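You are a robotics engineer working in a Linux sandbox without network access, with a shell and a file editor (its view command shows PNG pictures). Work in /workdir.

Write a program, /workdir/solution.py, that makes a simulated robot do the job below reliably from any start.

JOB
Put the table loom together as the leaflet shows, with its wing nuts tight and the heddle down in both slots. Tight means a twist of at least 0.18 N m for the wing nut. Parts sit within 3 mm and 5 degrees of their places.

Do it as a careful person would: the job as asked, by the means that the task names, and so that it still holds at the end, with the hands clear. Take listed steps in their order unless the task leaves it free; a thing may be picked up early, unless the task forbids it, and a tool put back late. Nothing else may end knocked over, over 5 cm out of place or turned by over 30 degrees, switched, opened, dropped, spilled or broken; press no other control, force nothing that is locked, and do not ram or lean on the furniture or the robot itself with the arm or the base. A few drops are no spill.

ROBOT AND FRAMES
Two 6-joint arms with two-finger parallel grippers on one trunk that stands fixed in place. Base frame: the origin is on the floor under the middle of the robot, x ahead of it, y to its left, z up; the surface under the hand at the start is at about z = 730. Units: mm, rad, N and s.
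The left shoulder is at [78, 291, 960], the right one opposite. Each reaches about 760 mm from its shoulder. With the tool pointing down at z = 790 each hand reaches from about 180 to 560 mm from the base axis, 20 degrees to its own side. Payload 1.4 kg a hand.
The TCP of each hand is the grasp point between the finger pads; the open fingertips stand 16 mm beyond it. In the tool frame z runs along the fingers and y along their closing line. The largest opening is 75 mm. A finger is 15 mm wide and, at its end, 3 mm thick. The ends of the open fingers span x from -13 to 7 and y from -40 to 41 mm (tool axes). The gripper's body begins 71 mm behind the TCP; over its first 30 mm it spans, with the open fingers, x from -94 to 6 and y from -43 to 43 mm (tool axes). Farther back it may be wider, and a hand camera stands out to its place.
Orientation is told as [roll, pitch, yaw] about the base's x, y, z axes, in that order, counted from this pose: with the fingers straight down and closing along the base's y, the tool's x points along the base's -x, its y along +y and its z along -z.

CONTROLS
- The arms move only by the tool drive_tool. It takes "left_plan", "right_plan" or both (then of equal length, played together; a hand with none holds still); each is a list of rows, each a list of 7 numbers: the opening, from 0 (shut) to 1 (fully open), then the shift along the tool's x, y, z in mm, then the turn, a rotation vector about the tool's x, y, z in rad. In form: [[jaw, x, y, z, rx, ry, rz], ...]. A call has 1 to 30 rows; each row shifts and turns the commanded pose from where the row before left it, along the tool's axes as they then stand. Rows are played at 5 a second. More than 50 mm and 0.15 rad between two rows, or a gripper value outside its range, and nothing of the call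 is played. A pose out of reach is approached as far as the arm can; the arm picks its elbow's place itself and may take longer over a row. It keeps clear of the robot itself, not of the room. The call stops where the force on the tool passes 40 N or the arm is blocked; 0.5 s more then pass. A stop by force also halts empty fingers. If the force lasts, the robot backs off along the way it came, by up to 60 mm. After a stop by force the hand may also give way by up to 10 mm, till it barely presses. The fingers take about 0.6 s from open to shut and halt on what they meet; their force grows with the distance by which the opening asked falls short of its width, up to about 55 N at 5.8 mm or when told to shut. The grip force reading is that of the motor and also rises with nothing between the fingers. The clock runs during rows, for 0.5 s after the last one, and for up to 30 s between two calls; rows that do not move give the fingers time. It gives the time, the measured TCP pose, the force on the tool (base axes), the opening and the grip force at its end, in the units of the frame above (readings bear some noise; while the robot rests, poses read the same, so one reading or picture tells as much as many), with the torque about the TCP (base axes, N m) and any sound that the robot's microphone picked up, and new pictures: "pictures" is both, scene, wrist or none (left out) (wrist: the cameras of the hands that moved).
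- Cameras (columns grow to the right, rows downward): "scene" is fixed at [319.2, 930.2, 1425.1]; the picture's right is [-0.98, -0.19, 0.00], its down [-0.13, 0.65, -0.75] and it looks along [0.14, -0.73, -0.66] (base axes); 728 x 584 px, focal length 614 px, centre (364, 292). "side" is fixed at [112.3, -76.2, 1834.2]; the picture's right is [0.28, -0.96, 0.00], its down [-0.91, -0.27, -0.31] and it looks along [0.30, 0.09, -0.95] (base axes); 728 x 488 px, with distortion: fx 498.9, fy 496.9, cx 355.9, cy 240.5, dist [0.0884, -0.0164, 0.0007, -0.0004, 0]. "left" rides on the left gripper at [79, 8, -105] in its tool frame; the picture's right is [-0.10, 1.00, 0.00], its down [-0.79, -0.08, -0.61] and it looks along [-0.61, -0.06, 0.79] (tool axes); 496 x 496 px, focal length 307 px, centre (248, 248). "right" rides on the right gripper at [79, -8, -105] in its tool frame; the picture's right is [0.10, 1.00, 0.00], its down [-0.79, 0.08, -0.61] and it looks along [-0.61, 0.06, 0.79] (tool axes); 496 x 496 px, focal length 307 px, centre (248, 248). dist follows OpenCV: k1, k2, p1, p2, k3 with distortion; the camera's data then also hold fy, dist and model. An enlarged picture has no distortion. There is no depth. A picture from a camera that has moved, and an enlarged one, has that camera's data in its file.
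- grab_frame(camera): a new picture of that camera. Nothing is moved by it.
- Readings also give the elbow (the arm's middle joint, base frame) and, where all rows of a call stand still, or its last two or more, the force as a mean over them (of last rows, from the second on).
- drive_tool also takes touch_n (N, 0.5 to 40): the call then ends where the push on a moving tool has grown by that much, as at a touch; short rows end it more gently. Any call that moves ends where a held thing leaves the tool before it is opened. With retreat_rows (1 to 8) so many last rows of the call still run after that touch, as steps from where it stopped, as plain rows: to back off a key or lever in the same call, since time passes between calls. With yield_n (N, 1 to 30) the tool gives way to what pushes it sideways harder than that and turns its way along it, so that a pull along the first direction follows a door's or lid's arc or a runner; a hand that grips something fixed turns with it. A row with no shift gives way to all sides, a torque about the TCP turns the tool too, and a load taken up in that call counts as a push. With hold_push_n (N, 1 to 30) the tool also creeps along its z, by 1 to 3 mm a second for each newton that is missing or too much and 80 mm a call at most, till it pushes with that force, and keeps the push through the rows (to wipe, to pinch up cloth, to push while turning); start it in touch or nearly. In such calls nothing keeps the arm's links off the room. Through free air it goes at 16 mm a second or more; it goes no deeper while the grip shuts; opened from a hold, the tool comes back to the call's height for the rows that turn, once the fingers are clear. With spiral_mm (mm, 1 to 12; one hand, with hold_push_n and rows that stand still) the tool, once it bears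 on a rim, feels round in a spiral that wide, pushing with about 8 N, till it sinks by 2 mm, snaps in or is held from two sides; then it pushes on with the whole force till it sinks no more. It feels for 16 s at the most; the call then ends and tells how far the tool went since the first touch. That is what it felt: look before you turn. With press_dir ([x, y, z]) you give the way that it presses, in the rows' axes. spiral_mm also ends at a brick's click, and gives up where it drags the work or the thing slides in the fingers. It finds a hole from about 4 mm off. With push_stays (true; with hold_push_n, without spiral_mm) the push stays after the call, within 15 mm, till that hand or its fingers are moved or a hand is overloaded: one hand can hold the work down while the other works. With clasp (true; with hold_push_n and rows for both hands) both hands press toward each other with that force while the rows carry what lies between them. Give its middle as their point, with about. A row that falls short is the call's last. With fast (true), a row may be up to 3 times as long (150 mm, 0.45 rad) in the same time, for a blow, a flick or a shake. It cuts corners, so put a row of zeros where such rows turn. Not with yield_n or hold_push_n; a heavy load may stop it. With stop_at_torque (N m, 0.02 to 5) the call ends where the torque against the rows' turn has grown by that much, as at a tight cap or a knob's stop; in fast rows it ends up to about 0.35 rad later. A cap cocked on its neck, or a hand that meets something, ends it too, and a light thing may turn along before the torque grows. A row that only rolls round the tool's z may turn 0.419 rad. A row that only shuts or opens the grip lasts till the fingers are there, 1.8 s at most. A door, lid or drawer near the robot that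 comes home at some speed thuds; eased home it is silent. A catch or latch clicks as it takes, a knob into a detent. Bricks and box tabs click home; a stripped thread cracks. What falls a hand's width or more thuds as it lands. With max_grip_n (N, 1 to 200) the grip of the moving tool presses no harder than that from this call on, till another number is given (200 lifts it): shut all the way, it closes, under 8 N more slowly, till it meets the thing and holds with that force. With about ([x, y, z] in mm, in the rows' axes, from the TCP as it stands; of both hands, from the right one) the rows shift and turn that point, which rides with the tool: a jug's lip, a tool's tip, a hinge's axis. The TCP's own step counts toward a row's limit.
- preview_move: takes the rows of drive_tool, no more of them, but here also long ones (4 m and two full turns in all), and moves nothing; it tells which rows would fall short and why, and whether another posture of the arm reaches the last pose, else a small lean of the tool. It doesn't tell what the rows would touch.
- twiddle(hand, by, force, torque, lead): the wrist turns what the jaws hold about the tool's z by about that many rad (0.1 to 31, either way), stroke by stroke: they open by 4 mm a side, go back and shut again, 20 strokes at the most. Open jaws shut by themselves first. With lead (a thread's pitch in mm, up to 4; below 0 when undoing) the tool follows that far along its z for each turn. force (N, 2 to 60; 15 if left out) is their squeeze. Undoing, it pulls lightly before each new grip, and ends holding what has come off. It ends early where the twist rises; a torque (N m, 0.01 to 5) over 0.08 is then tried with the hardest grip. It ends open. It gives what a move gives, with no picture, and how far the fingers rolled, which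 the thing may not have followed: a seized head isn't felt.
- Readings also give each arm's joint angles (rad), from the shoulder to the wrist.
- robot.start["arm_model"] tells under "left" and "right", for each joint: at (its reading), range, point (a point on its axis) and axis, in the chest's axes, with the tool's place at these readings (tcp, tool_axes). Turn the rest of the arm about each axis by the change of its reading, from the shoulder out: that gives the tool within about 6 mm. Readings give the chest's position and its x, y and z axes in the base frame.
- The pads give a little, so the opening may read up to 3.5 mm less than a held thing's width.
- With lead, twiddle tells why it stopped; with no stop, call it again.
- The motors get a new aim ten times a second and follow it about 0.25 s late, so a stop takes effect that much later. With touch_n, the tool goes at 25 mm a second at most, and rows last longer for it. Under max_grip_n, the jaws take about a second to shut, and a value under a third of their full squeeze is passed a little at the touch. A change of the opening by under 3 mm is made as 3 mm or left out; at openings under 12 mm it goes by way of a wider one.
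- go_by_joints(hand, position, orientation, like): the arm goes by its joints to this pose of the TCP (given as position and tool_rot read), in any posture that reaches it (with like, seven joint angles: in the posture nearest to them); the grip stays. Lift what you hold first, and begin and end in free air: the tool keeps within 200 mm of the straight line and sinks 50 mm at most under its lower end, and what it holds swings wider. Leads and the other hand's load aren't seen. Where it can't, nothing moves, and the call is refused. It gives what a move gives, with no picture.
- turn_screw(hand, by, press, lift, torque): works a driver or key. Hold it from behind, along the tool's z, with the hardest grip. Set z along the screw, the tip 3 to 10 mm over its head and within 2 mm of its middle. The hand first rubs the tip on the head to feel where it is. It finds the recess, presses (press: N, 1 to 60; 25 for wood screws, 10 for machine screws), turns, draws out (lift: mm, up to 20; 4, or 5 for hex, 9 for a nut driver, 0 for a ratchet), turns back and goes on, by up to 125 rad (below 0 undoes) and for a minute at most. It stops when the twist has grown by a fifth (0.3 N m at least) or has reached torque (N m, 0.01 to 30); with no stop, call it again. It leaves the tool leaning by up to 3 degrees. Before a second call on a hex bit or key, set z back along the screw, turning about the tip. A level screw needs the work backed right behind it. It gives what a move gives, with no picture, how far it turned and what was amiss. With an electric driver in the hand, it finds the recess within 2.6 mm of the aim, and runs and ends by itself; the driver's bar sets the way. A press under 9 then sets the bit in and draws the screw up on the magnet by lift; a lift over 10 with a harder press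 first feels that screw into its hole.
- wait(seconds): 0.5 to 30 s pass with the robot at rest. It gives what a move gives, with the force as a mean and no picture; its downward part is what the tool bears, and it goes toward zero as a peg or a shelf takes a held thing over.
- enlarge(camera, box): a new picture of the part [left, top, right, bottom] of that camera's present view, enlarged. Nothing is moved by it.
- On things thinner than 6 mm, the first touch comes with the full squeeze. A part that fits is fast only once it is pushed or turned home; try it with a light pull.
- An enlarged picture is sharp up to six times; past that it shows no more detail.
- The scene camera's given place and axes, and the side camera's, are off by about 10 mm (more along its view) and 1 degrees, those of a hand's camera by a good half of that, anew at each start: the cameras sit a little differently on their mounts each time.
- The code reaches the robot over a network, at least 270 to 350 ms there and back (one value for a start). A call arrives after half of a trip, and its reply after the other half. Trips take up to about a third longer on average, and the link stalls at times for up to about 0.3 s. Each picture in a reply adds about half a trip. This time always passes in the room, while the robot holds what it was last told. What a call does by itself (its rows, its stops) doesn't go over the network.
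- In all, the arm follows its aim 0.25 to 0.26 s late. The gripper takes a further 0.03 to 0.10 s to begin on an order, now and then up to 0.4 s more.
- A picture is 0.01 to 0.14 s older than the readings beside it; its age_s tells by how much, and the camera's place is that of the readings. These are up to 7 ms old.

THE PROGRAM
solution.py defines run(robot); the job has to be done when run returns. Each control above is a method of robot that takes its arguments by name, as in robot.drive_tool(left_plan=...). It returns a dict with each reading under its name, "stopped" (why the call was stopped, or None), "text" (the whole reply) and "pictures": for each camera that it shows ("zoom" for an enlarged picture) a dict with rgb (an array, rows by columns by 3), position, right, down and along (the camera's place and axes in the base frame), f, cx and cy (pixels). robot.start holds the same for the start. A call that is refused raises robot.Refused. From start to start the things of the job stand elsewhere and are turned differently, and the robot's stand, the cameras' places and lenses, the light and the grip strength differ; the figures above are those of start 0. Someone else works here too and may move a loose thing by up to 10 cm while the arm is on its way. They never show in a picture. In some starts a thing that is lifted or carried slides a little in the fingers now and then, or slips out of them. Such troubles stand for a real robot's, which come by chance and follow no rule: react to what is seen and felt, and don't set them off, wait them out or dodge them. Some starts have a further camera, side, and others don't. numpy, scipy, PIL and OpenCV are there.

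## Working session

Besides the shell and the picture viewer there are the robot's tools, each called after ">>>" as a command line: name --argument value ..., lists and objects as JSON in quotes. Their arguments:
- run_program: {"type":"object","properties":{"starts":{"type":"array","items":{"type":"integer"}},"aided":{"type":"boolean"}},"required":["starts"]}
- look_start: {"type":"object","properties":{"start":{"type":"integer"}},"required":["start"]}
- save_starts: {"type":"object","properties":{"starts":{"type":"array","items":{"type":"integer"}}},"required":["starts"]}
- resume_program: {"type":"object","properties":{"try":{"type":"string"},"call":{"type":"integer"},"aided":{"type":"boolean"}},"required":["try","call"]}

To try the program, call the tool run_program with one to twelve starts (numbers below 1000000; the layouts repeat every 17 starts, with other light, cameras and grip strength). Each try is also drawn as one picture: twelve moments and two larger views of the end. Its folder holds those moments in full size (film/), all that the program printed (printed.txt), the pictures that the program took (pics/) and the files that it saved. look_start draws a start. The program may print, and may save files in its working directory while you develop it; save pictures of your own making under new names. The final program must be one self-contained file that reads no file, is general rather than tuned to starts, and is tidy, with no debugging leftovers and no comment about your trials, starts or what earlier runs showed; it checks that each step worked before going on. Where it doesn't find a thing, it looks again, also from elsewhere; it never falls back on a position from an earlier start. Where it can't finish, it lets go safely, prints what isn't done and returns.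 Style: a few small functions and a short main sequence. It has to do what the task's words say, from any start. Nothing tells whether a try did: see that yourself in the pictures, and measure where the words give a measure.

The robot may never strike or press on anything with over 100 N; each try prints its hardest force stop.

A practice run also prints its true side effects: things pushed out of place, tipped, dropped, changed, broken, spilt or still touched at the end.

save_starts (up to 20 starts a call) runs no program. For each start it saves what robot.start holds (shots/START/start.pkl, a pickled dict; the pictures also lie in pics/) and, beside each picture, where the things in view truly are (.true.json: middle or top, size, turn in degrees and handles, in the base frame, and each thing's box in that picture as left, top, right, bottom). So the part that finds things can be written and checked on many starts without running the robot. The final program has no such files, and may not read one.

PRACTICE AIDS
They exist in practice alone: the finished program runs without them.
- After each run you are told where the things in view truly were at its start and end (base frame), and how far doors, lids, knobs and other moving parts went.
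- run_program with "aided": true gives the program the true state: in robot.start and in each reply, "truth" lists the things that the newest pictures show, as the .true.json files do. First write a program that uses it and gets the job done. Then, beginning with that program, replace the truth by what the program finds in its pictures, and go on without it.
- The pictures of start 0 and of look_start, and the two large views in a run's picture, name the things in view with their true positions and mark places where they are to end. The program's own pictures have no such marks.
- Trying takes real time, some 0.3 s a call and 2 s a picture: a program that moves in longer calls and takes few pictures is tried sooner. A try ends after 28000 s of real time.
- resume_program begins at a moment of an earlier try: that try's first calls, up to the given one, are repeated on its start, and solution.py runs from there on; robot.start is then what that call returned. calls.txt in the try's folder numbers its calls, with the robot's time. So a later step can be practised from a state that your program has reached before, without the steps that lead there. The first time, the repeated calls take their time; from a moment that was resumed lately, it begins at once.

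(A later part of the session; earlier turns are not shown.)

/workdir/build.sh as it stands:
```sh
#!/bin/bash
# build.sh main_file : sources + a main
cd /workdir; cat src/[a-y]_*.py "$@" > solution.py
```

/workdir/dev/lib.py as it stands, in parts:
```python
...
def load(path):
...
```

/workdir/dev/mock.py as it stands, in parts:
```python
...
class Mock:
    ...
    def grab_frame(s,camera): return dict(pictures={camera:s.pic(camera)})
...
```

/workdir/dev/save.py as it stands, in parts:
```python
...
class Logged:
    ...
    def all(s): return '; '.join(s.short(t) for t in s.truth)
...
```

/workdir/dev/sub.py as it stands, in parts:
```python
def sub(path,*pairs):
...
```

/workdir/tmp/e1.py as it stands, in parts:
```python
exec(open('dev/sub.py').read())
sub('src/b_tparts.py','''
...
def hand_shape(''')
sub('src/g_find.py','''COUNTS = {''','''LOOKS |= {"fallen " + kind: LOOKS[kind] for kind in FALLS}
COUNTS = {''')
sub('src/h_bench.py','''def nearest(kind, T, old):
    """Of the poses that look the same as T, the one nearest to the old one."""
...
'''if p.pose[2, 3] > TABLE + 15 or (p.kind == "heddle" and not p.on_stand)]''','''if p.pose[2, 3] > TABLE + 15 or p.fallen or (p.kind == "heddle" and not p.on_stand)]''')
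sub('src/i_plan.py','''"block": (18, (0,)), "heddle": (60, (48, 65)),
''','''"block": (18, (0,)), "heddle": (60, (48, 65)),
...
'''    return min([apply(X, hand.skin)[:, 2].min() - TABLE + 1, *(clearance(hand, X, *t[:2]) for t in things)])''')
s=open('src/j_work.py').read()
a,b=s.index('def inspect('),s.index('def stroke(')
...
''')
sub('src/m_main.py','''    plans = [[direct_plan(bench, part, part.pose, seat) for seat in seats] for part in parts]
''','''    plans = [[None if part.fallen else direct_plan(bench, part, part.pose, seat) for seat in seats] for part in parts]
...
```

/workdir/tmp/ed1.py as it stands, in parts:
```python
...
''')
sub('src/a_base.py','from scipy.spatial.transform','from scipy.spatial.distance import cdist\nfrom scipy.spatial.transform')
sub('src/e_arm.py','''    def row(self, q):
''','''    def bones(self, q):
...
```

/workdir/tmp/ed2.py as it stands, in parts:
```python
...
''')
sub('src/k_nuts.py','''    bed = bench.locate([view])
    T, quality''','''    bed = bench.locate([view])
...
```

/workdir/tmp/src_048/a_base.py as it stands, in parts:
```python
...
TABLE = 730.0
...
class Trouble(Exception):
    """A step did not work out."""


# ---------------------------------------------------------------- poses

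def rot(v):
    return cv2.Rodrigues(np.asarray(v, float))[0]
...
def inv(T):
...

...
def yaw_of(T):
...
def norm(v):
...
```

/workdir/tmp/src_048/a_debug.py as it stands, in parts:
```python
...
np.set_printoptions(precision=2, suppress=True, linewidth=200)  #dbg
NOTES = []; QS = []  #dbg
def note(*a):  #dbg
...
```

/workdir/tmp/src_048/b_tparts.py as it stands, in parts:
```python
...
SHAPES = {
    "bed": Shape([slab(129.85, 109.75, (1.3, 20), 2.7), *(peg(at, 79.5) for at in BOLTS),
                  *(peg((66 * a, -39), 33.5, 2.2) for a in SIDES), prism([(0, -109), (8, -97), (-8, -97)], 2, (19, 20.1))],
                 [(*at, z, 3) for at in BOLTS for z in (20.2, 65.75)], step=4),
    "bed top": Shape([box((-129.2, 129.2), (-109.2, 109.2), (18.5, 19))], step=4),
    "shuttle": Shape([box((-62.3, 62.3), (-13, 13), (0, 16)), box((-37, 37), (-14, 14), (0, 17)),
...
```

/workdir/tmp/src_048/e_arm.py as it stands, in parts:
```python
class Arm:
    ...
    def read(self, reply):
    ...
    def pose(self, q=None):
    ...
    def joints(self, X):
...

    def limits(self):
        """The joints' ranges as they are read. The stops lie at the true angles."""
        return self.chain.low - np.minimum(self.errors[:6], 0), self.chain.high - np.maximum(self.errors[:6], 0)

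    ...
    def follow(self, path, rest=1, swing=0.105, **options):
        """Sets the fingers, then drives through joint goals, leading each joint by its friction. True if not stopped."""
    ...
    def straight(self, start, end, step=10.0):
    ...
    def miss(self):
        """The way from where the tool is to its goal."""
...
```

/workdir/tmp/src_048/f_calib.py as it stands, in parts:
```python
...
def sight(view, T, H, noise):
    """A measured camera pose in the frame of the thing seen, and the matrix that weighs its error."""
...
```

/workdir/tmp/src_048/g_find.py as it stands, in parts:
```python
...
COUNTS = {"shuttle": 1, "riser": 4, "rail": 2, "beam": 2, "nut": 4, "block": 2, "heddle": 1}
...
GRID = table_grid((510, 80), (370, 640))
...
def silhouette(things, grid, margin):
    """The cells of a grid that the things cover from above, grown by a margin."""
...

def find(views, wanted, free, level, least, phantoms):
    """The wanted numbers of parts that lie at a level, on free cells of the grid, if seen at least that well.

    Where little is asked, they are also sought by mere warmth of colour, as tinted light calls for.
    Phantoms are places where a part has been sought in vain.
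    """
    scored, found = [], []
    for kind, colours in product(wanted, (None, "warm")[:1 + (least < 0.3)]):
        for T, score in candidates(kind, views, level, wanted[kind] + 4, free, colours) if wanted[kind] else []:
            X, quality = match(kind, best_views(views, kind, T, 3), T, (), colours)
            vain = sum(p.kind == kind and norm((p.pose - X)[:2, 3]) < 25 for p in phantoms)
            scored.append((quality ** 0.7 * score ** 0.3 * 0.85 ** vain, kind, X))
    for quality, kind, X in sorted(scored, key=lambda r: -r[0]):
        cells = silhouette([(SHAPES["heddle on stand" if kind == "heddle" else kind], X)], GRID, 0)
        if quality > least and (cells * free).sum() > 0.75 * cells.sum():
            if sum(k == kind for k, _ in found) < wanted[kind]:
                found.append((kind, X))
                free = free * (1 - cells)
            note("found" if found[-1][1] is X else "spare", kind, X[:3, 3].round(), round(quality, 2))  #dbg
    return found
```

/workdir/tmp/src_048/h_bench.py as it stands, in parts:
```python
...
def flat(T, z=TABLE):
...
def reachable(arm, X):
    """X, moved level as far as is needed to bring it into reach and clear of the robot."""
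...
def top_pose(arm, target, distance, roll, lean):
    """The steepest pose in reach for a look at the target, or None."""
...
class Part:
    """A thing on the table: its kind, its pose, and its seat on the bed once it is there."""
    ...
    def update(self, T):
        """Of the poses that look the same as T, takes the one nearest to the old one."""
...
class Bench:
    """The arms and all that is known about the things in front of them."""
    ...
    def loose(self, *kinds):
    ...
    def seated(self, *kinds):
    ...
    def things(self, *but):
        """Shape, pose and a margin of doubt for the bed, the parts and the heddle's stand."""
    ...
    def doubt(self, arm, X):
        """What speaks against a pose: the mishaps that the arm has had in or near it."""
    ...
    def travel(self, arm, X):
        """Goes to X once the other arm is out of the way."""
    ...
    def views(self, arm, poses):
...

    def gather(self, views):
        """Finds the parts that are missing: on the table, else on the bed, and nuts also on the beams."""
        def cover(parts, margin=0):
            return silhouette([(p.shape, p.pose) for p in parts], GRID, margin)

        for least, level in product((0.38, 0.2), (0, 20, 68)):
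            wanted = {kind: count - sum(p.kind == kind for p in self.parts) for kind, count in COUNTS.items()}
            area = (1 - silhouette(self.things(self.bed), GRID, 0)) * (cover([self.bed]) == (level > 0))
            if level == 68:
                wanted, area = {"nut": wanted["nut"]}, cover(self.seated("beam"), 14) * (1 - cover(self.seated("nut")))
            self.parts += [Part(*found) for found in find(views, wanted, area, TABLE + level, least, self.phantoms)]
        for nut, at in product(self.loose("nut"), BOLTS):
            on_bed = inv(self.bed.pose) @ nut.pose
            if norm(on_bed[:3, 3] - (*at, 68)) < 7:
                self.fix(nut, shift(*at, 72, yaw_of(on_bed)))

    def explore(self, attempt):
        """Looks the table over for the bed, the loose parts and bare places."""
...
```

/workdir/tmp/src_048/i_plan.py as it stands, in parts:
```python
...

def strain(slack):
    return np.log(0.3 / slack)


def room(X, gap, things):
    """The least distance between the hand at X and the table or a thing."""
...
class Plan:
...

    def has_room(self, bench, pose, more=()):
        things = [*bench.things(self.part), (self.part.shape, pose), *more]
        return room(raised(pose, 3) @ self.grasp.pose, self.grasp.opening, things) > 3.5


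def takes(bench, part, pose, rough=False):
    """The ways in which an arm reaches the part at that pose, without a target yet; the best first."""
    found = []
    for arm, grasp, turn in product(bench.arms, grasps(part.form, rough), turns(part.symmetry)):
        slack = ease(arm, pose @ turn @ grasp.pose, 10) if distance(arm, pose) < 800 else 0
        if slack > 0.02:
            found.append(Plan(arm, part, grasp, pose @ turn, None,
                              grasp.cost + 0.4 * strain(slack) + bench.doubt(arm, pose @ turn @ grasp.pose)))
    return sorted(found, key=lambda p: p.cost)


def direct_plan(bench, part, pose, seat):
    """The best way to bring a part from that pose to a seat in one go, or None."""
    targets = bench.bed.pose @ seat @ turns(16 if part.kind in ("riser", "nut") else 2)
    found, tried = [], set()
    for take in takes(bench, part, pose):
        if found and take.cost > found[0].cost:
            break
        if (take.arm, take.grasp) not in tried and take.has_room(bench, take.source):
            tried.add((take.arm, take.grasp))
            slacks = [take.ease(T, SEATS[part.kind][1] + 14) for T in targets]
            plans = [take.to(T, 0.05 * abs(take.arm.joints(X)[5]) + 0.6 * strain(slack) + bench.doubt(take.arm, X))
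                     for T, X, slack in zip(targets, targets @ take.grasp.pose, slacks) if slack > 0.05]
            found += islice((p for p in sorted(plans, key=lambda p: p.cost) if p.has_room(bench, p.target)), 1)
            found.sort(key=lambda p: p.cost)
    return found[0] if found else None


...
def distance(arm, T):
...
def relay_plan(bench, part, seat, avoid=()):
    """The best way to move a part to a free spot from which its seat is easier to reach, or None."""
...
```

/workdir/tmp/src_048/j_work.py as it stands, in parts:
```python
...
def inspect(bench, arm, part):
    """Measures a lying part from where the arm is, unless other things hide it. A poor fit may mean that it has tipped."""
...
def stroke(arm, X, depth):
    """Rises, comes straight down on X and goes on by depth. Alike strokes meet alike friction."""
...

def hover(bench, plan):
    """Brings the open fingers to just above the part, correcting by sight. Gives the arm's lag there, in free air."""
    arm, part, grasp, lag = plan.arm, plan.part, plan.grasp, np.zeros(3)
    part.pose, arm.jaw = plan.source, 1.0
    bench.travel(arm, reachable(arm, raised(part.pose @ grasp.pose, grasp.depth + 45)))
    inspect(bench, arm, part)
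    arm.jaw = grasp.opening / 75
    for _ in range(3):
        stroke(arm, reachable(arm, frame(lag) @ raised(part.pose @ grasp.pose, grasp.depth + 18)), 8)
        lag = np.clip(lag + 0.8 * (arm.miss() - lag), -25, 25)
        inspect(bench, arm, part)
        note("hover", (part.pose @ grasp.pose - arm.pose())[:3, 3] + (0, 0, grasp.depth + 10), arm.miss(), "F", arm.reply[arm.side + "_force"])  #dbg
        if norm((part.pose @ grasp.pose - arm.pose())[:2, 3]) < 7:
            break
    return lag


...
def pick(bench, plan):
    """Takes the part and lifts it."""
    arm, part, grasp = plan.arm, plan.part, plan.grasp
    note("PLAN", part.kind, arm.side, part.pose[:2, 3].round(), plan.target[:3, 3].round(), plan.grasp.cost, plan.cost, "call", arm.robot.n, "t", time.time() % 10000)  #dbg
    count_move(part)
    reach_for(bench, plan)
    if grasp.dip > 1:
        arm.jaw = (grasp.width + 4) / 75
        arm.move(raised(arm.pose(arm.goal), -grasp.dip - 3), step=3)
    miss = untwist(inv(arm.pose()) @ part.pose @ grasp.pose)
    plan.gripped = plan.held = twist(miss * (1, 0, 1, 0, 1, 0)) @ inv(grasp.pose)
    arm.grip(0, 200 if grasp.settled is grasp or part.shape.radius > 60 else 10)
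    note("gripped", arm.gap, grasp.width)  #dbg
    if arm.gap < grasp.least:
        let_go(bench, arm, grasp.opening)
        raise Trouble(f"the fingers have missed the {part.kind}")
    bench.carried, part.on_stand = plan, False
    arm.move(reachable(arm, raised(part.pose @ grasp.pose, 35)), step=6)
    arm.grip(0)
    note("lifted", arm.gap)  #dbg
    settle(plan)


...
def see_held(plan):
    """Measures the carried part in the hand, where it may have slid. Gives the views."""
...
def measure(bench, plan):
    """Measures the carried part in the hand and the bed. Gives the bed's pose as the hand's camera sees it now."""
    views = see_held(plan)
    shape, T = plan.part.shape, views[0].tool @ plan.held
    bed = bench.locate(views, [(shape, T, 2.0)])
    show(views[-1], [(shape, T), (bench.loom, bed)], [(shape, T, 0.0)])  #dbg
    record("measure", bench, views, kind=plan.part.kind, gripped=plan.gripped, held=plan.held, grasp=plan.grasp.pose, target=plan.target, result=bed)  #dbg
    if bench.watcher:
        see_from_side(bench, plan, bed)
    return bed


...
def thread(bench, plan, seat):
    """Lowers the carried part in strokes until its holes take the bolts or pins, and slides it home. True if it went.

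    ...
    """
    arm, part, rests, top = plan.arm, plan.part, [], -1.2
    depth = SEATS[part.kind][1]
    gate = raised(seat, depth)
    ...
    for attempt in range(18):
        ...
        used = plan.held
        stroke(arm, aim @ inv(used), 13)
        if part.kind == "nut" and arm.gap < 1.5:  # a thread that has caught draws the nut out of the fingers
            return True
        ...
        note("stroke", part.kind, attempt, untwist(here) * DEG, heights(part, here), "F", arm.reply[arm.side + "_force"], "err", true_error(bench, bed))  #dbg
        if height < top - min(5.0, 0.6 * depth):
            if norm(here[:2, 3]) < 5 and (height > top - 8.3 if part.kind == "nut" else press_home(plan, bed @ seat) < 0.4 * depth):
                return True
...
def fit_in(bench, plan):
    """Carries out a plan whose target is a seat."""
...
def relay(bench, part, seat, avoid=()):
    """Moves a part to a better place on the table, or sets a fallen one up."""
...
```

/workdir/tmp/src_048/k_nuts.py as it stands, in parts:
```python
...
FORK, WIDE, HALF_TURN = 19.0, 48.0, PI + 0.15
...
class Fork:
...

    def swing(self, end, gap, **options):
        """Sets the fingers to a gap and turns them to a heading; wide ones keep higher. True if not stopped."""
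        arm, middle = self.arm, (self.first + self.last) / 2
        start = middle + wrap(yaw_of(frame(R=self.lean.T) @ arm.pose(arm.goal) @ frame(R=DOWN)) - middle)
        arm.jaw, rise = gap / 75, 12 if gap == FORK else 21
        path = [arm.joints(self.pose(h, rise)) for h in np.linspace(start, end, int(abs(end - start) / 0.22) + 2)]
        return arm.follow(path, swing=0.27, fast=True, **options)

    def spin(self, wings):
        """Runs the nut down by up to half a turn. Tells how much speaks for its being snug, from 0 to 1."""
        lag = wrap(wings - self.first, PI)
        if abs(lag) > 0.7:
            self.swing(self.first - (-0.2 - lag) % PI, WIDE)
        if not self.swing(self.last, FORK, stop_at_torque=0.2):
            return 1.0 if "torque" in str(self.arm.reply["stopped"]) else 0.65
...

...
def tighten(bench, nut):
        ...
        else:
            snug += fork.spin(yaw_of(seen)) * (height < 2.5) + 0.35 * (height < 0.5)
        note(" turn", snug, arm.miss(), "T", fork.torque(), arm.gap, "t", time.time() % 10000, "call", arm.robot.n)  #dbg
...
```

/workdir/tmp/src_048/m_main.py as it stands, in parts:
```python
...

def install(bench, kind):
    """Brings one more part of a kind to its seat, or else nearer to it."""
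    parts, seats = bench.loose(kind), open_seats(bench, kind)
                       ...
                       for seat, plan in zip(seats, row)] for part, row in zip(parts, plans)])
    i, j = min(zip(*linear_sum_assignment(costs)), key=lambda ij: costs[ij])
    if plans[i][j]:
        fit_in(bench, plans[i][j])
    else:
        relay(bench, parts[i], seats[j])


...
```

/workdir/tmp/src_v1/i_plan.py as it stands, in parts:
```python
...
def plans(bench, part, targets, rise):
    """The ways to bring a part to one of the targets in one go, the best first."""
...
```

```bash
cd /workdir; cat > tmp/e49.py <<'EOF'
exec(open('dev/sub.py').read())
sub('src/a_base.py','''    """A step did not work out."""
''','''    """A step did not work out."""


class Misplan(Trouble):
    """A part does not lie as its plan had it."""
''')
sub('src/e_arm.py','''    def limits(self):
''','''    def bend(self, X):
        """How far the elbow is from straight at a pose."""
        return self.joints(X)[2] - self.chain.straight()

    def limits(self):
''')
sub('src/g_find.py','''def find(views, wanted, free, level, least, phantoms):
    """The wanted numbers of parts that lie at a level, on free cells of the grid, if seen at least that well.
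''','''def find(views, wanted, free, level, least, phantoms):
    """Kinds and poses of wanted parts at a level, on free cells of the grid, if seen at least that well; the best first.
''','''    scored, found = [], []
''','''    scored = []
''','''    for quality, kind, X in sorted(scored, key=lambda r: -r[0]):
        cells = silhouette([(SHAPES["heddle on stand" if kind == "heddle" else kind], X)], GRID, 0)
        if quality > least and (cells * free).sum() > 0.75 * cells.sum():
            if sum(k == kind for k, _ in found) < wanted[kind]:
                found.append((kind, X))
                free = free * (1 - cells)
            note("found" if found[-1][1] is X else "spare", kind, X[:3, 3].round(), round(quality, 2))  #dbg
    return found
''','''    QUALITY.update({X.tobytes(): q for q, _, X in scored})  #dbg
    return [(kind, X) for quality, kind, X in sorted(scored, key=lambda r: -r[0]) if quality > least]
''')
sub('src/a_debug.py','NOTES = []; QS = []  #dbg','NOTES = []; QS = []; QUALITY = {}  #dbg')
sub('src/h_bench.py','''    def gather(self, views):
        """Finds the parts that are missing: on the table, else on the bed, and nuts also on the beams."""
        def cover(parts, margin=0):
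            return silhouette([(p.shape, p.pose) for p in parts], GRID, margin)

        for least, level in product((0.38, 0.2), (0, 20, 68)):
            wanted = {kind: count - sum(p.kind == kind for p in self.parts) for kind, count in COUNTS.items()}
            area = (1 - silhouette(self.things(self.bed), GRID, 0)) * (cover([self.bed]) == (level > 0))
            if level == 68:
                wanted, area = {"nut": wanted["nut"]}, cover(self.seated("beam"), 14) * (1 - cover(self.seated("nut")))
            self.parts += [Part(*found) for found in find(views, wanted, area, TABLE + level, least, self.phantoms)]
''','''    def missing(self, kind):
        return COUNTS[kind] - sum(p.kind == kind for p in self.parts)

    def confirm(self, part):
        """Has a closer look at a doubtful find, and so drops it if nothing is there."""
        arm, level = min(self.arms, key=lambda arm: distance(arm, part.pose)), part.pose[2, 3]
        X = top_pose(arm, part.pose[:3, 3], 300, 0, 0)
        if X is not None:
            self.travel(arm, reachable(arm, X))
            with suppress(Trouble):
                inspect(self, arm, part)
            part.pose = flat(part.pose, level)

    def gather(self, views):
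        """Finds the parts that are missing: on the table, else on the bed, and nuts also on the beams."""
        def cover(parts, margin=0):
            return silhouette([(p.shape, p.pose) for p in parts], GRID, margin)

        for (least, wary), level in product(((0.38, False), (0.2, True), (0.17, False)), (0, 20, 68)):
            wanted = {kind: self.missing(kind) for kind in COUNTS}
            area = (1 - silhouette(self.things(self.bed), GRID, 0)) * (cover([self.bed]) == (level > 0))
            if level == 68:
                wanted, area = {"nut": wanted["nut"]}, cover(self.seated("beam"), 14) * (1 - cover(self.seated("nut")))
            for kind, T in find(views, wanted, area, TABLE + level, least, self.phantoms):
                cells = silhouette([(SHAPES["heddle on stand" if kind == "heddle" else kind], T)], GRID, 0)
                if self.missing(kind) and (cells * area).sum() > 0.75 * cells.sum():
                    note("found", kind, T[:3, 3].round(), QUALITY[T.tobytes()], least)  #dbg
                    self.parts.append(Part(kind, T))
                    area = area * (1 - cells)
                    if wary:
                        self.confirm(self.parts[-1])
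''')
sub('src/i_plan.py','''                              grasp.cost + 0.4 * strain(slack) + bench.doubt(arm, pose @ turn @ grasp.pose)))''',
'''                              grasp.cost + 0.24 / slack - 0.8 + bench.doubt(arm, pose @ turn @ grasp.pose)))''',
'''def strain(slack):
    return np.log(0.3 / slack)


''','',
'''0.6 * strain(slack) + bench.doubt(take.arm, X))''','''0.6 * np.log(0.3 / slack) + bench.doubt(take.arm, X))''',
'''    def has_room(self, bench, pose, more=()):''','''    def bend(self, pose):
        return self.arm.bend(pose @ self.grasp.pose)

    def has_room(self, bench, pose, more=()):''')
sub('src/j_work.py','''def hover(bench, plan):
    """Brings the open fingers to just above the part, correcting by sight. Gives the arm's lag there, in free air."""
''','''def review(bench, plan):
    """Measures the part that is to be taken. Gives the plan up if the part lies well off it or at the end of the reach."""
    part = plan.part
    inspect(bench, plan.arm, part)
    T = flat(part.pose, plan.source[2, 3])
    if part.moves < 4 and (norm((T - plan.source)[:2, 3]) > 25 or plan.bend(T) < min(0.44, plan.bend(plan.source) - 0.1)):
        note("MISPLAN", (T - plan.source)[:2, 3], plan.bend(plan.source), plan.bend(T))  #dbg
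        part.pose = T
        raise Misplan(f"the {part.kind} does not lie where it was seen")


def hover(bench, plan):
    """Brings the open fingers to just above the part, correcting by sight. Gives the arm's lag there, in free air."""
''','''grasp.depth + 45)))
    inspect(bench, arm, part)
''','''grasp.depth + 45)))
    review(bench, plan)
''','''        lag = np.clip(lag + 0.8 * (arm.miss() - lag), -25, 25)
        inspect(bench, arm, part)
''','''        lag = np.clip(lag + 0.8 * (arm.miss() - lag), -25, 25)
        review(bench, plan)
''','''plan.grasp.cost, plan.cost, "call"''','''plan.grasp.cost, plan.cost, "bend", plan.bend(plan.source), "call"''',
'''    views = see_held(plan)
    shape, T = plan.part.shape, views[0].tool @ plan.held
''','''    views = see_held(plan)
    if plan.part.kind != "nut" and plan.arm.gap < plan.grasp.least / 2:
        raise Trouble(f"the {plan.part.kind} has slid off the pads")
    shape, T = plan.part.shape, views[0].tool @ plan.held
''','''    arm, part, rests, top = plan.arm, plan.part, [], -1.2
''','''    arm, part, rests, top, deeper = plan.arm, plan.part, [], -1.2, False
''','''        stroke(arm, aim @ inv(used), 13)
''','''        stroke(arm, aim @ inv(used), 13 + 5 * deeper)
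''','''        if height < top - min(5.0, 0.6 * depth):
''','''        caught = height < top - min(5.0, 0.6 * depth)
        deeper = height < top - 2 and not caught and not deeper and part.shape.radius > 60
        if deeper:  # it may just be catching
            continue
        if caught:
''')
sub('src/k_nuts.py','''    def swing(self, end, gap, **options):
        """Sets the fingers to a gap and turns them to a heading; wide ones keep higher. True if not stopped."""
''','''    def swing(self, end, gap, step=0.22, **options):
        """Sets the fingers to a gap and turns them to a heading, step rad in a row; wide ones keep higher. True if not stopped."""
''','''int(abs(end - start) / 0.22) + 2)]
        return arm.follow(path, swing=0.27, fast=True, **options)

    def spin(self, wings):
        """Runs the nut down by up to half a turn. Tells how much speaks for its being snug, from 0 to 1."""
''','''int(abs(end - start) / step) + 2)]
        return arm.follow(path, swing=1.23 * step, fast=step > 0.12, **options)

    def spin(self, wings, low):
        """Runs the nut down by up to half a turn, a low one slowly. Tells how much speaks for its being snug, from 0 to 1."""
''','''self.swing(self.last, FORK, stop_at_torque=0.2)''','''self.swing(self.last, FORK, 0.1 if low else 0.22, stop_at_torque=0.2)''',
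'''fork.spin(yaw_of(seen)) *''','''fork.spin(yaw_of(seen), height < 2.2) *''')
sub('src/m_main.py','''    i, j = min(zip(*linear_sum_assignment(costs)), key=lambda ij: costs[ij])
    if plans[i][j]:
        fit_in(bench, plans[i][j])
    else:
        relay(bench, parts[i], seats[j])
''','''    far = [(bench.bed.pose @ seat)[:2, 3] @ (1, 0.3) for seat in seats]  # tightening may turn the bed, so far nuts go first
    i, j = min(zip(*linear_sum_assignment(costs)), key=lambda ij: -far[ij[1]] if kind == "nut" else costs[ij])
    part, plan = parts[i], plans[i][j]
    if plan is None or (plan.bend(plan.source) < 0.54 and part.moves < 2 and relay_plan(bench, part, seats[j])):
        relay(bench, part, seats[j])
    else:
        fit_in(bench, plan)
''','''                install(bench, kind)
''','''                with suppress(Misplan):
                    install(bench, kind)
''')
EOF
python tmp/e49.py; ./build.sh dev/save.py; python dev/lint.py | grep -v "unused local"; cat dev/h9.py; cat tmp/firsts.txt; V=PLAN python dev/mock.py 1
```

```text
unused top {'GRASP', 'restore'}
exec(open('/workdir/dev/lib.py').read())
KN={'loom bed':'bed','rigid heddle':'heddle','warp beam':'beam','side rail':'rail','wing nut':'nut','frame riser':'riser','heddle block':'block','wound shuttle':'shuttle'}
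def true_parts(st):
    out=[]
    for t in things(st):
        k=KN[t['name']]; out.append((k,shift(*t['centre'][:2],738 if k=='heddle' else 730,np.radians(t['yaw']+(90 if k in('rail','block') else 0)))))
    return out
def loaded(f,C):
    D,arms,views=load(f); c=C[f]
    for s,a in arms.items(): a.errors=c['errors'][s]; a.white=c['white'][s]
    for v in views: v.update()
    P=true_parts(D['start']); G=c['bed']@inv([T for k,T in P if k=='bed'][0])
    return D,arms,views,[(k,G@T) for k,T in P]
/workdir/runs/046_start1785/bench51.pkl
/workdir/runs/046_start1787/bench53.pkl
/workdir/runs/046_start1788/bench52.pkl
/workdir/runs/046_start1789/bench50.pkl
/workdir/runs/046_start1790/bench52.pkl
/workdir/runs/046_start1791/bench52.pkl
/workdir/runs/046_start1794/bench52.pkl
/workdir/runs/046_start1795/bench51.pkl
/workdir/runs/046_start1797/bench53.pkl
/workdir/runs/046_start1798/bench51.pkl
/workdir/runs/046_start1800/bench52.pkl
/workdir/runs/046_start1801/bench53.pkl
PLAN shuttle right [ 565. -278.] [336.  31. 750.] 0.0 0.578450572846169 bend 0.5727586333467846 call 0 t 763.9286463260651
PLAN riser right [ 313. -362.] [425. -41. 750.] 0.0 0.05629790683294584 bend 1.9397691279844296 call 20 t 765.4950919151306
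PLAN riser right [ 417. -158.] [222.  15. 750.] 0.0 0.09983577119916469 bend 1.2841645178611942 call 46 t 766.4968280792236
PLAN riser left [ 366. -117.] [268. 179. 750.] 0.0 0.2106436896488182 bend 0.6885904470683043 call 71 t 767.0873041152954
PLAN riser left [ 306. -141.] [470. 123. 750.] 0.0 0.2244182232674206 bend 0.6820106640987437 call 98 t 767.4931757450104
PLAN rail left [370. 481.] [448.  41. 764.] 0.0 0.059186776963609515 bend 1.685206203982608 call 123 t 768.1577622890472
PLAN rail left [336. 380.] [245.  97. 764.] 0.75 1.1280097811744896 bend 1.5995260614217477 call 144 t 768.6082739830017
PLAN beam left [388. 319.] [369. 151. 782.] 0.0 0.01039565429466996 bend 1.8578427395440995 call 165 t 769.0885107517242
PLAN beam left [354. 266.] [324. -13. 782.] 0.0 0.03141119953071638 bend 2.011908608991852 call 185 t 769.4523663520813
PLAN nut right [ 471. -172.] [470. 123. 804.] 0.8999999999999999 0.9823584322827099 bend 1.815679650798956 call 205 t 770.3778433799744
PLAN nut right [ 385. -410.] [425. -41. 804.] 0.0 0.055630371588853075 bend 1.5657902233583274 call 274 t 771.4261226654053
PLAN nut right [ 522. -132.] [268. 179. 804.] 0.44999999999999996 0.6470433765695289 bend 0.9862703813728267 call 340 t 772.3580315113068
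PLAN nut right [ 507. -312.] [222.  15. 804.] 0.0 0.04327573192266499 bend 1.0134878072119038 call 406 t 773.1648790836334
PLAN block right [ 321. -255.] [245.  97. 782.] 0.0 0.15258097905949655 bend 1.9153097346586738 call 472 t 774.1666605472565
PLAN block right [579.  -3.] [ 280. -100.  730.] 1.125 0.9251003099773996 bend 0.832693207745231 call 498 t 786.8528347015381
PLAN block left [ 281. -101.] [448.  41. 782.] 0.0 0.1134713568413381 bend 0.7660477060057767 call 519 t 787.0914096832275
PLAN heddle left [562. 153.] [346.  69. 760.] 0.12857142857142856 0.15381520704228582 bend 0.8336107395642802 call 547 t 787.8594739437103
The loom is put together.
1 calls 575 rows 4787 25 s
```

```bash
cd /workdir; ls runs/048_start1802 | head -30; for r in 046_start1785 048_start1802 048_start1816; do echo == $r; grep -n -A14 -E "^PLAN nut .* 3\.[0-9]+ " runs/$r/notes.txt | grep -v "show" | cut -c1-170 | head -40; done; for r in runs/048_start*; do ls $r/bench*.pkl | sed 's/.*bench\([0-9]*\).pkl/\1/' | sort -n | head -1 | sed "s#^#/workdir/$r/bench#; s/$/.pkl/"; done > tmp/firsts48.txt; cat tmp/firsts48.txt
```

```text
bare0.png
bare1.png
bare2.png
bare3.png
bare4.png
bare5.png
bare6.png
bare7.png
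bench1021.pkl
bench1046.pkl
bench1076.pkl
bench111.pkl
bench1110.pkl
bench154.pkl
bench184.pkl
bench215.pkl
bench242.pkl
bench264.pkl
bench285.pkl
bench306.pkl
bench331.pkl
bench371.pkl
bench407.pkl
bench465.pkl
bench50.pkl
bench505.pkl
bench544.pkl
bench583.pkl
bench635.pkl
bench674.pkl
== 046_start1785
451:PLAN nut right [ 683. -210.] [502.  83. 804.] 0.9 3.47 call 637 t 4293.67
452-inspect nut [  4.65   4.59 -10.41] -24.93 0.63 0.61
454-inspect nut [-0.02 -0.24 -2.82] 0.48 0.6 0.55
456-at grasp [-3.53  0.07 -4.16] [-3.71 -1.4  -6.2 ] F [-1.5, -0.8, 0.7]
457-inspect nut [ 0.21  0.2  -1.34] 0.35 0.6 0.6
459-at grasp [ 3.35  1.38 -2.6 ] [ 0.11 -0.25 -2.54] F [-5.9, -0.4, 3.1]
460-inspect nut [-0.43  2.31 -3.18] 0.25 0.61 0.61
462-at grasp [-0.69  0.67 -4.43] [-0.79 -2.1  -4.79] F [-1.0, 0.4, 2.0]
463-inspect nut [ 0.17  0.12 -1.08] -0.01 0.62 0.62
465-at grasp [ 0.93  0.58 -2.54] [ 0.01 -1.32 -3.15] F [-3.8, 0.1, 1.5]
== 048_start1802
== 048_start1816
/workdir/runs/048_start1802/bench50.pkl
/workdir/runs/048_start1803/bench52.pkl
/workdir/runs/048_start1804/bench51.pkl
/workdir/runs/048_start1808/bench53.pkl
/workdir/runs/048_start1809/bench52.pkl
/workdir/runs/048_start1810/bench52.pkl
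/workdir/runs/048_start1811/bench51.pkl
/workdir/runs/048_start1813/bench52.pkl
/workdir/runs/048_start1814/bench52.pkl
/workdir/runs/048_start1815/bench53.pkl
/workdir/runs/048_start1816/bench51.pkl
/workdir/runs/048_start1817/bench52.pkl
```

```bash
cd /workdir; (V=PLAN,RAKE python dev/mock.py $(head -6 tmp/firsts48.txt) > tmp/mockA.txt 2>&1 &  V=PLAN,RAKE python dev/mock.py $(tail -6 tmp/firsts48.txt) > tmp/mockB.txt 2>&1; wait); cat tmp/mockA.txt tmp/mockB.txt | awk '/^PLAN/{ if ($0 ~ /730\.\]/ || $0 ~ /bend 0\.[0-5]/) print; next} {print}' | sed -E 's/([0-9]\.[0-9]{2})[0-9]+/\1/g; s/ t [0-9.]+$//' | cut -c1-150
```

```text
PLAN nut right [626.  36.] [320.  20. 730.] 2.26 2.02 bend 0.79 call 217
The loom is put together.
/workdir/runs/048_start1802/bench50.pkl calls 598 rows 5067 20 s
PLAN shuttle right [ 567. -281.] [339.  31. 750.] 0.0 0.64 bend 0.55 call 0
PLAN block right [582.  -3.] [ 280. -100.  730.] 1.12 0.93 bend 0.79 call 510
The loom is put together.
/workdir/runs/048_start1803/bench52.pkl calls 587 rows 4973 26 s
PLAN nut right [219. -18.] [300.  20. 730.] 0.30 0.26 bend 1.40 call 29
PLAN shuttle right [553. -81.] [ 300. -140.  730.] 0.89 1.34 bend 0.62 call 53
The loom is put together.
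/workdir/runs/048_start1804/bench51.pkl calls 649 rows 5353 32 s
PLAN beam left [651. 338.] [320. 240. 730.] 2.02 6.08 bend 0.36 call 204
PLAN nut right [ 655. -128.] [320.  80. 730.] 1.12 0.98 bend 0.70 call 383
The loom is put together.
/workdir/runs/048_start1808/bench53.pkl calls 622 rows 4910 41 s
PLAN nut right [617. -70.] [ 300. -100.  730.] 2.05 1.83 bend 0.75 call 217
The loom is put together.
/workdir/runs/048_start1809/bench52.pkl calls 595 rows 4950 22 s
PLAN block right [ 686. -128.] [ 340. -120.  730.] 1.63 1.77 bend 0.61 call 509
The loom is put together.
/workdir/runs/048_start1810/bench52.pkl calls 587 rows 4959 20 s
PLAN shuttle right [637. -31.] [ 320. -260.  730.] 2.7 4.31 bend 0.52 call 13
PLAN riser right [ 722. -123.] [320. -20. 730.] 1.32 2.35 bend 0.57 call 136
The loom is put together.
/workdir/runs/048_start1811/bench51.pkl calls 621 rows 5212 35 s
PLAN block right [ 607. -101.] [340. 180. 730.] 2.51 3.27 bend 0.51 call 513
The loom is put together.
/workdir/runs/048_start1813/bench52.pkl calls 591 rows 4850 25 s
PLAN nut right [554. -51.] [ 320. -120.  730.] 0.67 0.74 bend 0.82 call 13
PLAN shuttle right [ 646. -206.] [ 380. -220.  730.] 1.79 2.55 bend 0.64 call 38
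PLAN riser left [624.  18.] [360. 520. 730.] 1.12 1.26 bend 0.70 call 156
The loom is put together.
/workdir/runs/048_start1814/bench52.pkl calls 644 rows 5040 39 s
PLAN riser left [376.  73.] [400. 460. 730.] 0.0 -0.29 bend 1.27 call 0
PLAN nut left [375. -29.] [380. 520. 730.] 0.0 -0.25 bend 0.78 call 22
PLAN shuttle right [ 648. -222.] [ 380. -140.  730.] 1.79 2.28 bend 0.68 call 98
RAKE riser right 741.16 [ 0.86 -0.18 -0.48] [ 5.97  6.91 -2.38] 0.06 5.64 call 217
PLAN riser right [ 723. -240.] [380. -80. 730.] 1.32 1.53 bend 0.85 call 232
PLAN block right [ 509. -144.] [ 380. -100.  730.] 0.22 0.30 bend 1.01 call 663
PLAN heddle left [694.  69.] [465.  98. 760.] 1.26 2.00 bend 0.55 call 713
The loom is put together.
/workdir/runs/048_start1815/bench53.pkl calls 741 rows 5784 46 s
PLAN nut right [ 709. -156.] [360. 220. 730.] 2.26 2.53 bend 0.80 call 211
The loom is put together.
/workdir/runs/048_start1816/bench51.pkl calls 595 rows 4787 26 s
PLAN block right [235. -23.] [ 320. -140.  730.] 0.31 0.39 bend 1.63 call 0
The loom is put together.
/workdir/runs/048_start1817/bench52.pkl calls 593 rows 5038 19 s
```

```bash
cd /workdir; cat dev/picks.py; python - <<'EOF'
import pickle,numpy as np
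d=pickle.load(open('runs/048_start1802/bench50.pkl','rb'))
print(d['chains'][0]['links'],d['chains'][0]['low'],d['chains'][0]['high'])
EOF
python dev/picks.py 04[68] 30 | cut -c1-200
```

```text
import re,glob,sys
import numpy as np
rows=[]
for d in sorted(glob.glob(f'runs/{sys.argv[1]}_start*')):
    R={}
    for blk in open(d+'/replies.txt').read().split('\n#'):
        m=re.match(r'#?(\d+) (\w+) (.*)',blk)
        if m: R[int(m[1])]=(m[3],blk)
    L=open(d+'/notes.txt').read().split('\n')
    for i,l in enumerate(L):
        if not l.startswith('PLAN'): continue
        w=l.split(); kind,side=w[1],w[2]; call=int(w[w.index('call')+1]); costs=w[w.index('call')-2:w.index('call')]
        hov=[];at=[];end='';halts=0
        for m in L[i+1:]:
            v=lambda m:np.array(re.search(r'\[(.*?)\]',m)[1].split(),float)
            if m.startswith('hover'): hov.append(v(m))
            if m.startswith('at grasp'): at.append(v(m))
            if m.startswith('HALT'): halts+=1
            if m.startswith(('lifted','TROUBLE')): end=m[:45]; break
        stop=int(re.search(r'call (\d+)',m)[1]) if m.startswith('TROUBLE') else 10**6
        bend=None
        for c in range(call+1,call+60):
            if c>stop: break
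            if c in R and side+'_plan' in R[c][0]:
                q=eval(re.search(side+r'_joint angles: (\[.*?\])',R[c][1])[1]); bend=q[3]
                if 'max_grip_n' in R[c][0]: break
        rows.append((bend,d[5:],i+1,kind,costs,len(hov),len(at),at[-1] if at else None,halts,end))
rows=[r for r in rows if r[0] is not None]
for r in sorted(rows,key=lambda r:r[0])[:int(sys.argv[2])]: print(*r)
print(len(rows)); 
for r in sorted(rows,key=lambda r:r[0])[int(sys.argv[2]):]:
    if r[6]>2 or r[5]>1 or 'TROUBLE' in r[-1]: print('  later',*r)
[array([ 60. , 300. , -40.9]), array([19.9864929, -0.       , 40.9      ]), array([  0.        ,  -0.        , 264.02879477]), array([-59.96629884,  -0.        , 245.01160103]), array([-0.        , -0.        , 74.01470664]), array([-0., -0.,  0.])] [-2.58309   -1.53589    0.2400303 -1.53589    0.03491   -2.05949  ] [3.01942 2.05949 3.05433 1.53589 3.10669 2.05949]
0.314 046_start1785 145 rail ['0.75', '0.9'] 0 4 [19.91  5.08 -7.58] 0 TROUBLE the hand does not get at the rail cal
0.318 046_start1791 260 beam ['1.8', '3.61'] 0 3 [-2.09  0.99 -2.53] 0 lifted 25.4
0.323 046_start1798 630 nut ['0.45', '2.9'] 0 4 [-1.86  1.89 -2.04] 0 lifted 13.3
0.333 046_start1791 595 nut ['0.9', '1.56'] 0 4 [ 7.3   1.65 -2.02] 2 TROUBLE the hand does not get at the nut call
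0.379 048_start1802 468 nut ['1.32', '1.3'] 1 2 [-9.14 -0.86 -1.76] 0 TROUBLE the nut is not where it should be cal
0.38 046_start1795 561 nut ['1.84', '2.17'] 0 2 [-0.86 -1.19 -1.46] 0 TROUBLE the fingers have missed the nut call 
0.391 046_start1801 637 block ['0.68', '1.41'] 0 1 [ 14.15  -4.8  -31.78] 1 TROUBLE the block is not where it should be c
0.464 048_start1810 909 nut ['0.68', '2.73'] 3 4 [ 1.91 -2.57 -1.64] 0 lifted 12.5
0.471 046_start1797 47 shuttle ['1.12', '1.43'] 0 2 [-1.91 -0.11 -2.  ] 0 lifted 27.5
0.48 048_start1817 78 shuttle ['0.0', '1.38'] 3 1 [10.98  0.58 -2.83] 0 TROUBLE the shuttle is not where it should be
0.487 048_start1810 883 nut ['0.68', '0.99'] 1 2 [ 6.1  -4.15 -1.5 ] 1 TROUBLE the nut is not where it should be cal
0.496 048_start1817 35 shuttle ['0.22', '0.48'] 3 4 [ 29.3    5.8  -17.72] 0 TROUBLE the hand does not get at the shuttle 
0.499 046_start1801 88 riser ['0.0', '0.56'] 0 4 [ 2.39 -2.65 -0.49] 0 lifted 22.0
0.501 048_start1808 836 heddle ['1.2', '2.63'] 2 2 [ 2.78  2.66 -1.41] 0 lifted 7.2
0.506 048_start1816 786 nut ['2.48', '4.05'] 3 4 [ 40.35  12.53 -19.49] 4 TROUBLE the hand does not get at the nut call
0.513 048_start1804 863 block ['0.31', '0.76'] 3 4 [-0.64 -0.37 -2.88] 0 lifted 49.4
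0.532 046_start1794 141 shuttle ['3.9', '5.82'] 0 4 [ 0.84  1.35 -3.85] 0 TROUBLE the fingers have missed the shuttle c
0.546 048_start1808 788 block ['0.68', '1.11'] 1 1 [-0.14  0.84 -0.17] 0 lifted 21.4
0.548 046_start1800 121 shuttle ['0.75', '3.43'] 0 0 None 0 TROUBLE the shuttle is not where it should be
0.562 046_start1785 451 nut ['0.9', '3.47'] 0 4 [ 0.93  0.58 -2.54] 0 lifted 13.3
0.572 048_start1808 815 heddle ['1.01', '1.2'] 1 4 [-3.84  2.71 20.65] 0 TROUBLE the hand does not get at the heddle c
0.586 046_start1797 143 riser ['0.9', '1.51'] 0 1 [-0.3   0.61 -1.71] 0 lifted 22.1
0.588 048_start1814 203 riser ['0.9', '1.48'] 1 2 [ 0.75  0.93 -0.04] 0 lifted 22.6
0.614 048_start1811 39 shuttle ['2.4', '3.53'] 1 4 [ 1.53  1.18 -4.67] 0 lifted 27.7
0.621 046_start1800 20 shuttle ['0.22', '0.49'] 0 0 None 0 TROUBLE the shuttle is not where it should be
0.648 046_start1791 719 block ['0.68', '1.11'] 0 2 [-1.54 -0.78  0.21] 0 lifted 21.2
0.667 046_start1787 45 shuttle ['0.0', '0.38'] 0 2 [-0.71 -1.52 -1.32] 0 lifted 27.6
0.668 046_start1794 42 shuttle ['2.4', '3.51'] 0 4 [ 0.25  0.5  -4.65] 1 lifted 0.0
0.668 048_start1803 691 block ['0.9', '1.37'] 1 2 [-0.63 -1.16 -2.24] 0 lifted 21.4
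0.672 046_start1790 519 nut ['0.9', '1.19'] 0 3 [ 1.65 -0.88 -2.28] 0 lifted 13.1
439
  later 0.698 048_start1814 51 shuttle ['1.35', '2.21'] 1 3 [-1.12  2.71 -1.44] 0 lifted 27.5
  later 0.717 046_start1798 607 nut ['0.45', '1.12'] 0 4 [ 9.41 -8.56 -2.25] 0 TROUBLE the hand does not get at the nut call
  later 0.745 046_start1785 378 nut ['1.32', '1.61'] 0 4 [ 3.28 -9.93 -1.07] 0 TROUBLE the hand does not get at the nut call
  later 0.775 046_start1794 188 shuttle ['4.02', '3.98'] 0 2 [-0.65  0.81 -1.93] 0 TROUBLE the fingers have missed the shuttle c
  later 0.777 046_start1794 111 shuttle ['3.6', '4.76'] 0 2 [-1.63  2.16 -2.73] 0 TROUBLE the fingers have missed the shuttle c
  later 0.819 046_start1791 324 nut ['0.0', '0.21'] 0 3 [ 0.96  0.71 -1.85] 0 lifted 13.4
  later 0.82 048_start1808 87 riser ['0.68', '0.81'] 0 0 None 0 TROUBLE the riser is not where it should be c
  later 0.857 046_start1785 405 nut ['1.91', '2.22'] 0 2 [ 0.59  1.77 -2.66] 0 TROUBLE the fingers have missed the nut call 
  later 0.88 048_start1808 107 riser ['0.68', '0.86'] 1 4 [ 0.27 -0.07 -5.33] 0 lifted 21.8
  later 0.885 048_start1808 629 nut ['0.9', '1.56'] 3 4 [-1.2 -0.9 -9.5] 1 TROUBLE the hand does not get at the nut call
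  later 0.902 046_start1794 81 shuttle ['3.15', '4.05'] 0 2 [ 1.27  1.87 -2.2 ] 0 TROUBLE the fingers have missed the shuttle c
  later 0.923 046_start1785 426 nut ['2.28', '2.53'] 0 2 [ 0.34  1.57 -2.32] 0 TROUBLE the fingers have missed the nut call 
  later 0.929 046_start1791 79 riser ['0.68', '0.8'] 0 3 [ 0.08  0.14 -2.86] 0 lifted 22.3
  later 0.946 046_start1791 105 riser ['0.68', '0.86'] 0 4 [ 3.61  0.29 -8.07] 0 TROUBLE the hand does not get at the riser ca
  later 0.951 048_start1808 299 beam ['1.8', '3.81'] 1 4 [-0.53 -0.95 -2.2 ] 0 lifted 25.4
  later 0.955 046_start1791 162 riser ['0.9', '0.97'] 0 3 [-1.33 -0.09 -0.26] 0 lifted 22.1
  later 1.002 046_start1800 44 shuttle ['0.45', '1.0'] 0 0 None 0 TROUBLE the shuttle is not where it should be
  later 1.005 048_start1816 768 nut ['2.26', '2.49'] 1 1 [ 0.02 -1.84 -1.74] 0 TROUBLE the fingers have missed the nut call 
  later 1.087 048_start1802 92 riser ['0.0', '0.12'] 0 0 None 0 TROUBLE the riser is not where it should be c
  later 1.131 046_start1787 98 riser ['0.0', '0.04'] 0 4 [-1.79  1.87 -0.37] 0 lifted 22.5
  later 1.154 046_start1787 68 riser ['0.0', '0.0'] 0 3 [-0.39  0.35 -0.65] 0 lifted 22.8
  later 1.253 046_start1798 118 riser ['0.0', '0.0'] 0 3 [-0.09 -1.12 -0.78] 0 lifted 22.7
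  later 1.319 046_start1800 100 shuttle ['0.9', '2.45'] 0 0 None 0 TROUBLE the shuttle is not where it should be
  later 1.354 046_start1800 77 shuttle ['1.2', '1.82'] 0 0 None 0 TROUBLE the shuttle is not where it should be
  later 1.452 048_start1811 87 riser ['0.0', '0.0'] 0 0 None 0 TROUBLE the riser is not where it should be c
  later 1.567 048_start1815 462 nut ['0.0', '0.35'] 1 4 [ 0.63  0.71 -3.59] 0 lifted 13.4
  later 1.632 048_start1802 764 nut ['0.0', '0.18'] 1 3 [ 0.8  -1.22 -1.89] 0 lifted 13.5
  later 1.691 048_start1804 155 riser ['0.0', '0.25'] 0 0 None 0 TROUBLE the riser is not where it should be c
  later 1.843 048_start1804 367 nut ['0.3', '0.59'] 1 4 [-0.96 -0.36 -3.69] 0 lifted 13.2
  later 1.874 048_start1802 316 nut ['0.0', '0.11'] 1 4 [ 0.84  0.5  -2.91] 0 lifted 13.5
  later 1.993 046_start1787 689 nut ['0.6', '1.8'] 0 4 [  3.37   3.43 -15.97] 0 TROUBLE the hand does not get at the nut call
  later 2.0 048_start1804 728 nut ['0.6', '2.08'] 1 4 [-1.77 -1.3  -5.47] 0 lifted 12.8
  later 2.011 046_start1787 710 nut ['0.6', '3.74'] 0 4 [ 0.99  1.11 -2.96] 0 lifted 13.3
  later 2.012 046_start1785 709 nut ['0.6', '0.67'] 0 3 [-0.33 -0.23 -2.85] 0 lifted 13.3
  later 2.131 048_start1802 300 nut ['0.0', '0.11'] 0 0 None 0 TROUBLE the nut is not where it should be cal
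  later 2.204 046_start1788 42 riser ['0.0', '0.01'] 0 0 None 0 TROUBLE the riser is not where it should be c
  later 2.217 046_start1785 266 nut ['0.0', '0.11'] 0 0 None 0 TROUBLE the nut is not where it should be cal
  later 2.45 048_start1802 438 nut ['0.9', '1.01'] 0 0 None 0 TROUBLE the nut is not where it should be cal
  later 2.503 046_start1785 364 nut ['0.9', '1.0'] 0 0 None 0 TROUBLE the nut is not where it should be cal
  later 2.527 048_start1802 496 nut ['0.9', '2.95'] 0 0 None 0 TROUBLE the nut is not where it should be cal
  later 2.546 048_start1802 422 nut ['0.9', '1.02'] 0 0 None 0 TROUBLE the nut is not where it should be cal
  later 2.581 048_start1802 454 nut ['0.9', '1.82'] 0 0 None 0 TROUBLE the nut is not where it should be cal
  later 2.642 048_start1802 29 shuttle ['0.9', '0.93'] 1 4 [-1.04  0.52 -3.54] 0 lifted 27.4
```

```bash
cd /workdir; cat dev/bn.py | cut -c1-220; ls dev; sed -n 1,40p runs/048_start1802/notes.txt | cut -c1-150
```

```text
exec(open('/workdir/dev/bm.py').read())
def recs(run):
    out=[]
    with open(f'/workdir/runs/{run}/records.pkl','rb') as f:
        while True:
            try: out.append(pickle.load(f))
            except EOFError: return out
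_C={}
def state(run,r,base=None):
    """bench, arm, views for a new-style record"""
    if run not in _C: _C[run]=first_bench(base or run),hand_pics(run)[1 if base else 0:]
    b,pics=_C[run]; arm=b.arms[r['side']=='right']; b.parts=[]; b.bed.pose=r['bed'].copy()
    for k,pose,seat in r['parts']:
        p=Part(k,pose); p.seat=seat; b.parts.append(p)
    key=(run,len(b.seated()))
    if _C.get('key')!=key:
        b.loom=b.bed.shape
        for p in b.seated()[:1]: b.fix(p,p.seat)
        _C['key']=key
    return b,arm,[view_of(arm,pics[n-1],gap) for n,gap in r['views']]
def crop(v,items,centre,half=60,z=5,others=()):
    u=v.project(centre); l,t=(u-half).astype(int); M=np.float32([[z,0,-l*z+(z-1)/2],[0,z,-t*z+(z-1)/2]])
    img=cv2.warpAffine(v.rgb,M,(2*half*z,2*half*z),flags=cv2.INTER_CUBIC)
    for k,(S,T) in enumerate(items):
        i,w=outline(v,S,T,[*others,*hand_of(v,S)])
        for p in v.project(apply(T,S.points[i])): cv2.circle(img,tuple(np.rint(M@np.r_[p,1]).astype(int)),1,[(0,255,0),(255,0,255),(0,255,255)][k],-1)
    return img
def sheet(ims,cols,path='/workdir/tmp/a.png'):
    ims=ims+[np.zeros_like(ims[0])]*(-len(ims)%cols)
    cv2.imwrite(path,np.vstack([np.hstack(ims[i:i+cols]) for i in range(0,len(ims),cols)])[...,::-1])
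b1.py
b10.py
b11.py
b12.py
b2.py
b3.py
b4.py
b5.py
b6.py
b7.py
b8.py
b9.py
bm.py
bn.py
c1.py
c2.py
f1.py
f2.py
g1.py
g2.py
g3.py
g4.py
g5.py
g6.py
g7.py
geo.py
h1.py
h10.py
h11.py
h12.py
h2.py
h3.py
h4.py
h5.py
h6.py
h7.py
h8.py
h9.py
hd1.py
hd2.py
hd3.py
hd4.py
hd5.py
hd6.py
hd7.py
hd8.py
hd9.py
hp1.py
hs1.py
k1.py
k2.py
k3.py
k4.py
k5.py
k6.py
k7.py
kin0.py
layouts.py
lib.py
lint.py
m1.py
m10.py
m2.py
m3.py
m4.py
m5.py
m6.py
m7.py
m8.py
m9.py
mk.sh
mock.py
mv1.py
notes.py
p1.py
p2.py
picks.py
pics.py
q1.py
r1.py
r2.py
r3.py
r4.py
rec.py
rp.py
s1.py
s2.py
save.py
sh.py
srch.py
sub.py
t1.py
t2.py
t3.py
t4.py
t5.py
vis0.py
z1.py
z2.py
bed [428.96 197.54] -95.96 12
bed [430.17 196.12] -96.18 19
bed [431.43 195.67] -96.29 19
found rail [579. 493. 730.] 0.62
found heddle [639. 208. 738.] 0.57
found rail [575. 583. 730.] 0.57
found riser [403. -35. 730.] 0.55
found beam [567. 373. 730.] 0.52
found riser [477.  22. 730.] 0.52
found shuttle [ 386. -291.  730.] 0.51
found beam [486. 429. 730.] 0.51
found block [414.  14. 730.] 0.44
found riser [480. -78. 730.] 0.43
found riser [ 320. -148.  730.] 0.38
found block [ 535. -132.  730.] 0.35
found nut [626.  36. 730.] 0.3
found nut [ 269. -475.  730.] 0.26
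found nut [275. 530. 730.] 0.25
found nut [ 269. -506.  730.] 0.25
spare nut [276. 626. 730.] 0.25
spare block [804.  76. 730.] 0.25
spare nut [275. 568. 730.] 0.24
spare nut [274. -46. 730.] 0.24
spare nut [ 268. -421.  730.] 0.24
spare nut [ 689. -208.  730.] 0.23
spare nut [273. 150. 730.] 0.23
spare nut [ 759. -107.  730.] 0.22
spare nut [ 386. -177.  730.] 0.2
PLAN shuttle right [ 386. -291.] [393. 200. 750.] 0.9 0.93 call 50 t 7337.3
inspect shuttle [-2.22  1.9  -1.91] [-2.22  1.9  -1.91] -0.53 0.67 0.67
  show 1
inspect shuttle [0.99 0.27 0.73] [0.99 0.27 0.73] -0.07 0.62 0.62
  show 2
hover [ 3.05 -0.9   1.69] [ 2.03 -1.2   0.93] F [-0.2, -0.6, 2.3]
inspect shuttle [ 0.64 -1.14 -1.55] [ 0.64 -1.14 -1.55] -0.28 0.55 0.55
  show 3
rival fallen shuttle [-5.67 -0.88 -3.58] 5.68 0.22
at grasp [ 0.16 -0.12 -3.26] [ 1.21 -0.14 -2.42] F [-2.7, 0.1, 9.1]
inspect shuttle [ 0.06  0.99 -2.09] [ 0.06  0.99 -2.09] 0.04 0.56 0.56
  show 4
```

```bash
cd /workdir; cat > tmp/conf_main.py <<'EOF'
def run(robot):
    robot = Logged(robot)
    bench = Bench(robot)
    bench.explore(0)
    note("AFTER", robot.n, [(p.kind, p.pose[:3, 3].round()) for p in bench.loose("nut", "block")])
    for p in bench.loose("nut"):
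        note("CONFIRM", p.pose[:3, 3].round())
        bench.confirm(p)
    robot.grab_frame(camera="scene"); note("END", robot.all())
EOF
./build.sh dev/save.py tmp/conf_main.py
```

```text
(no output)
```

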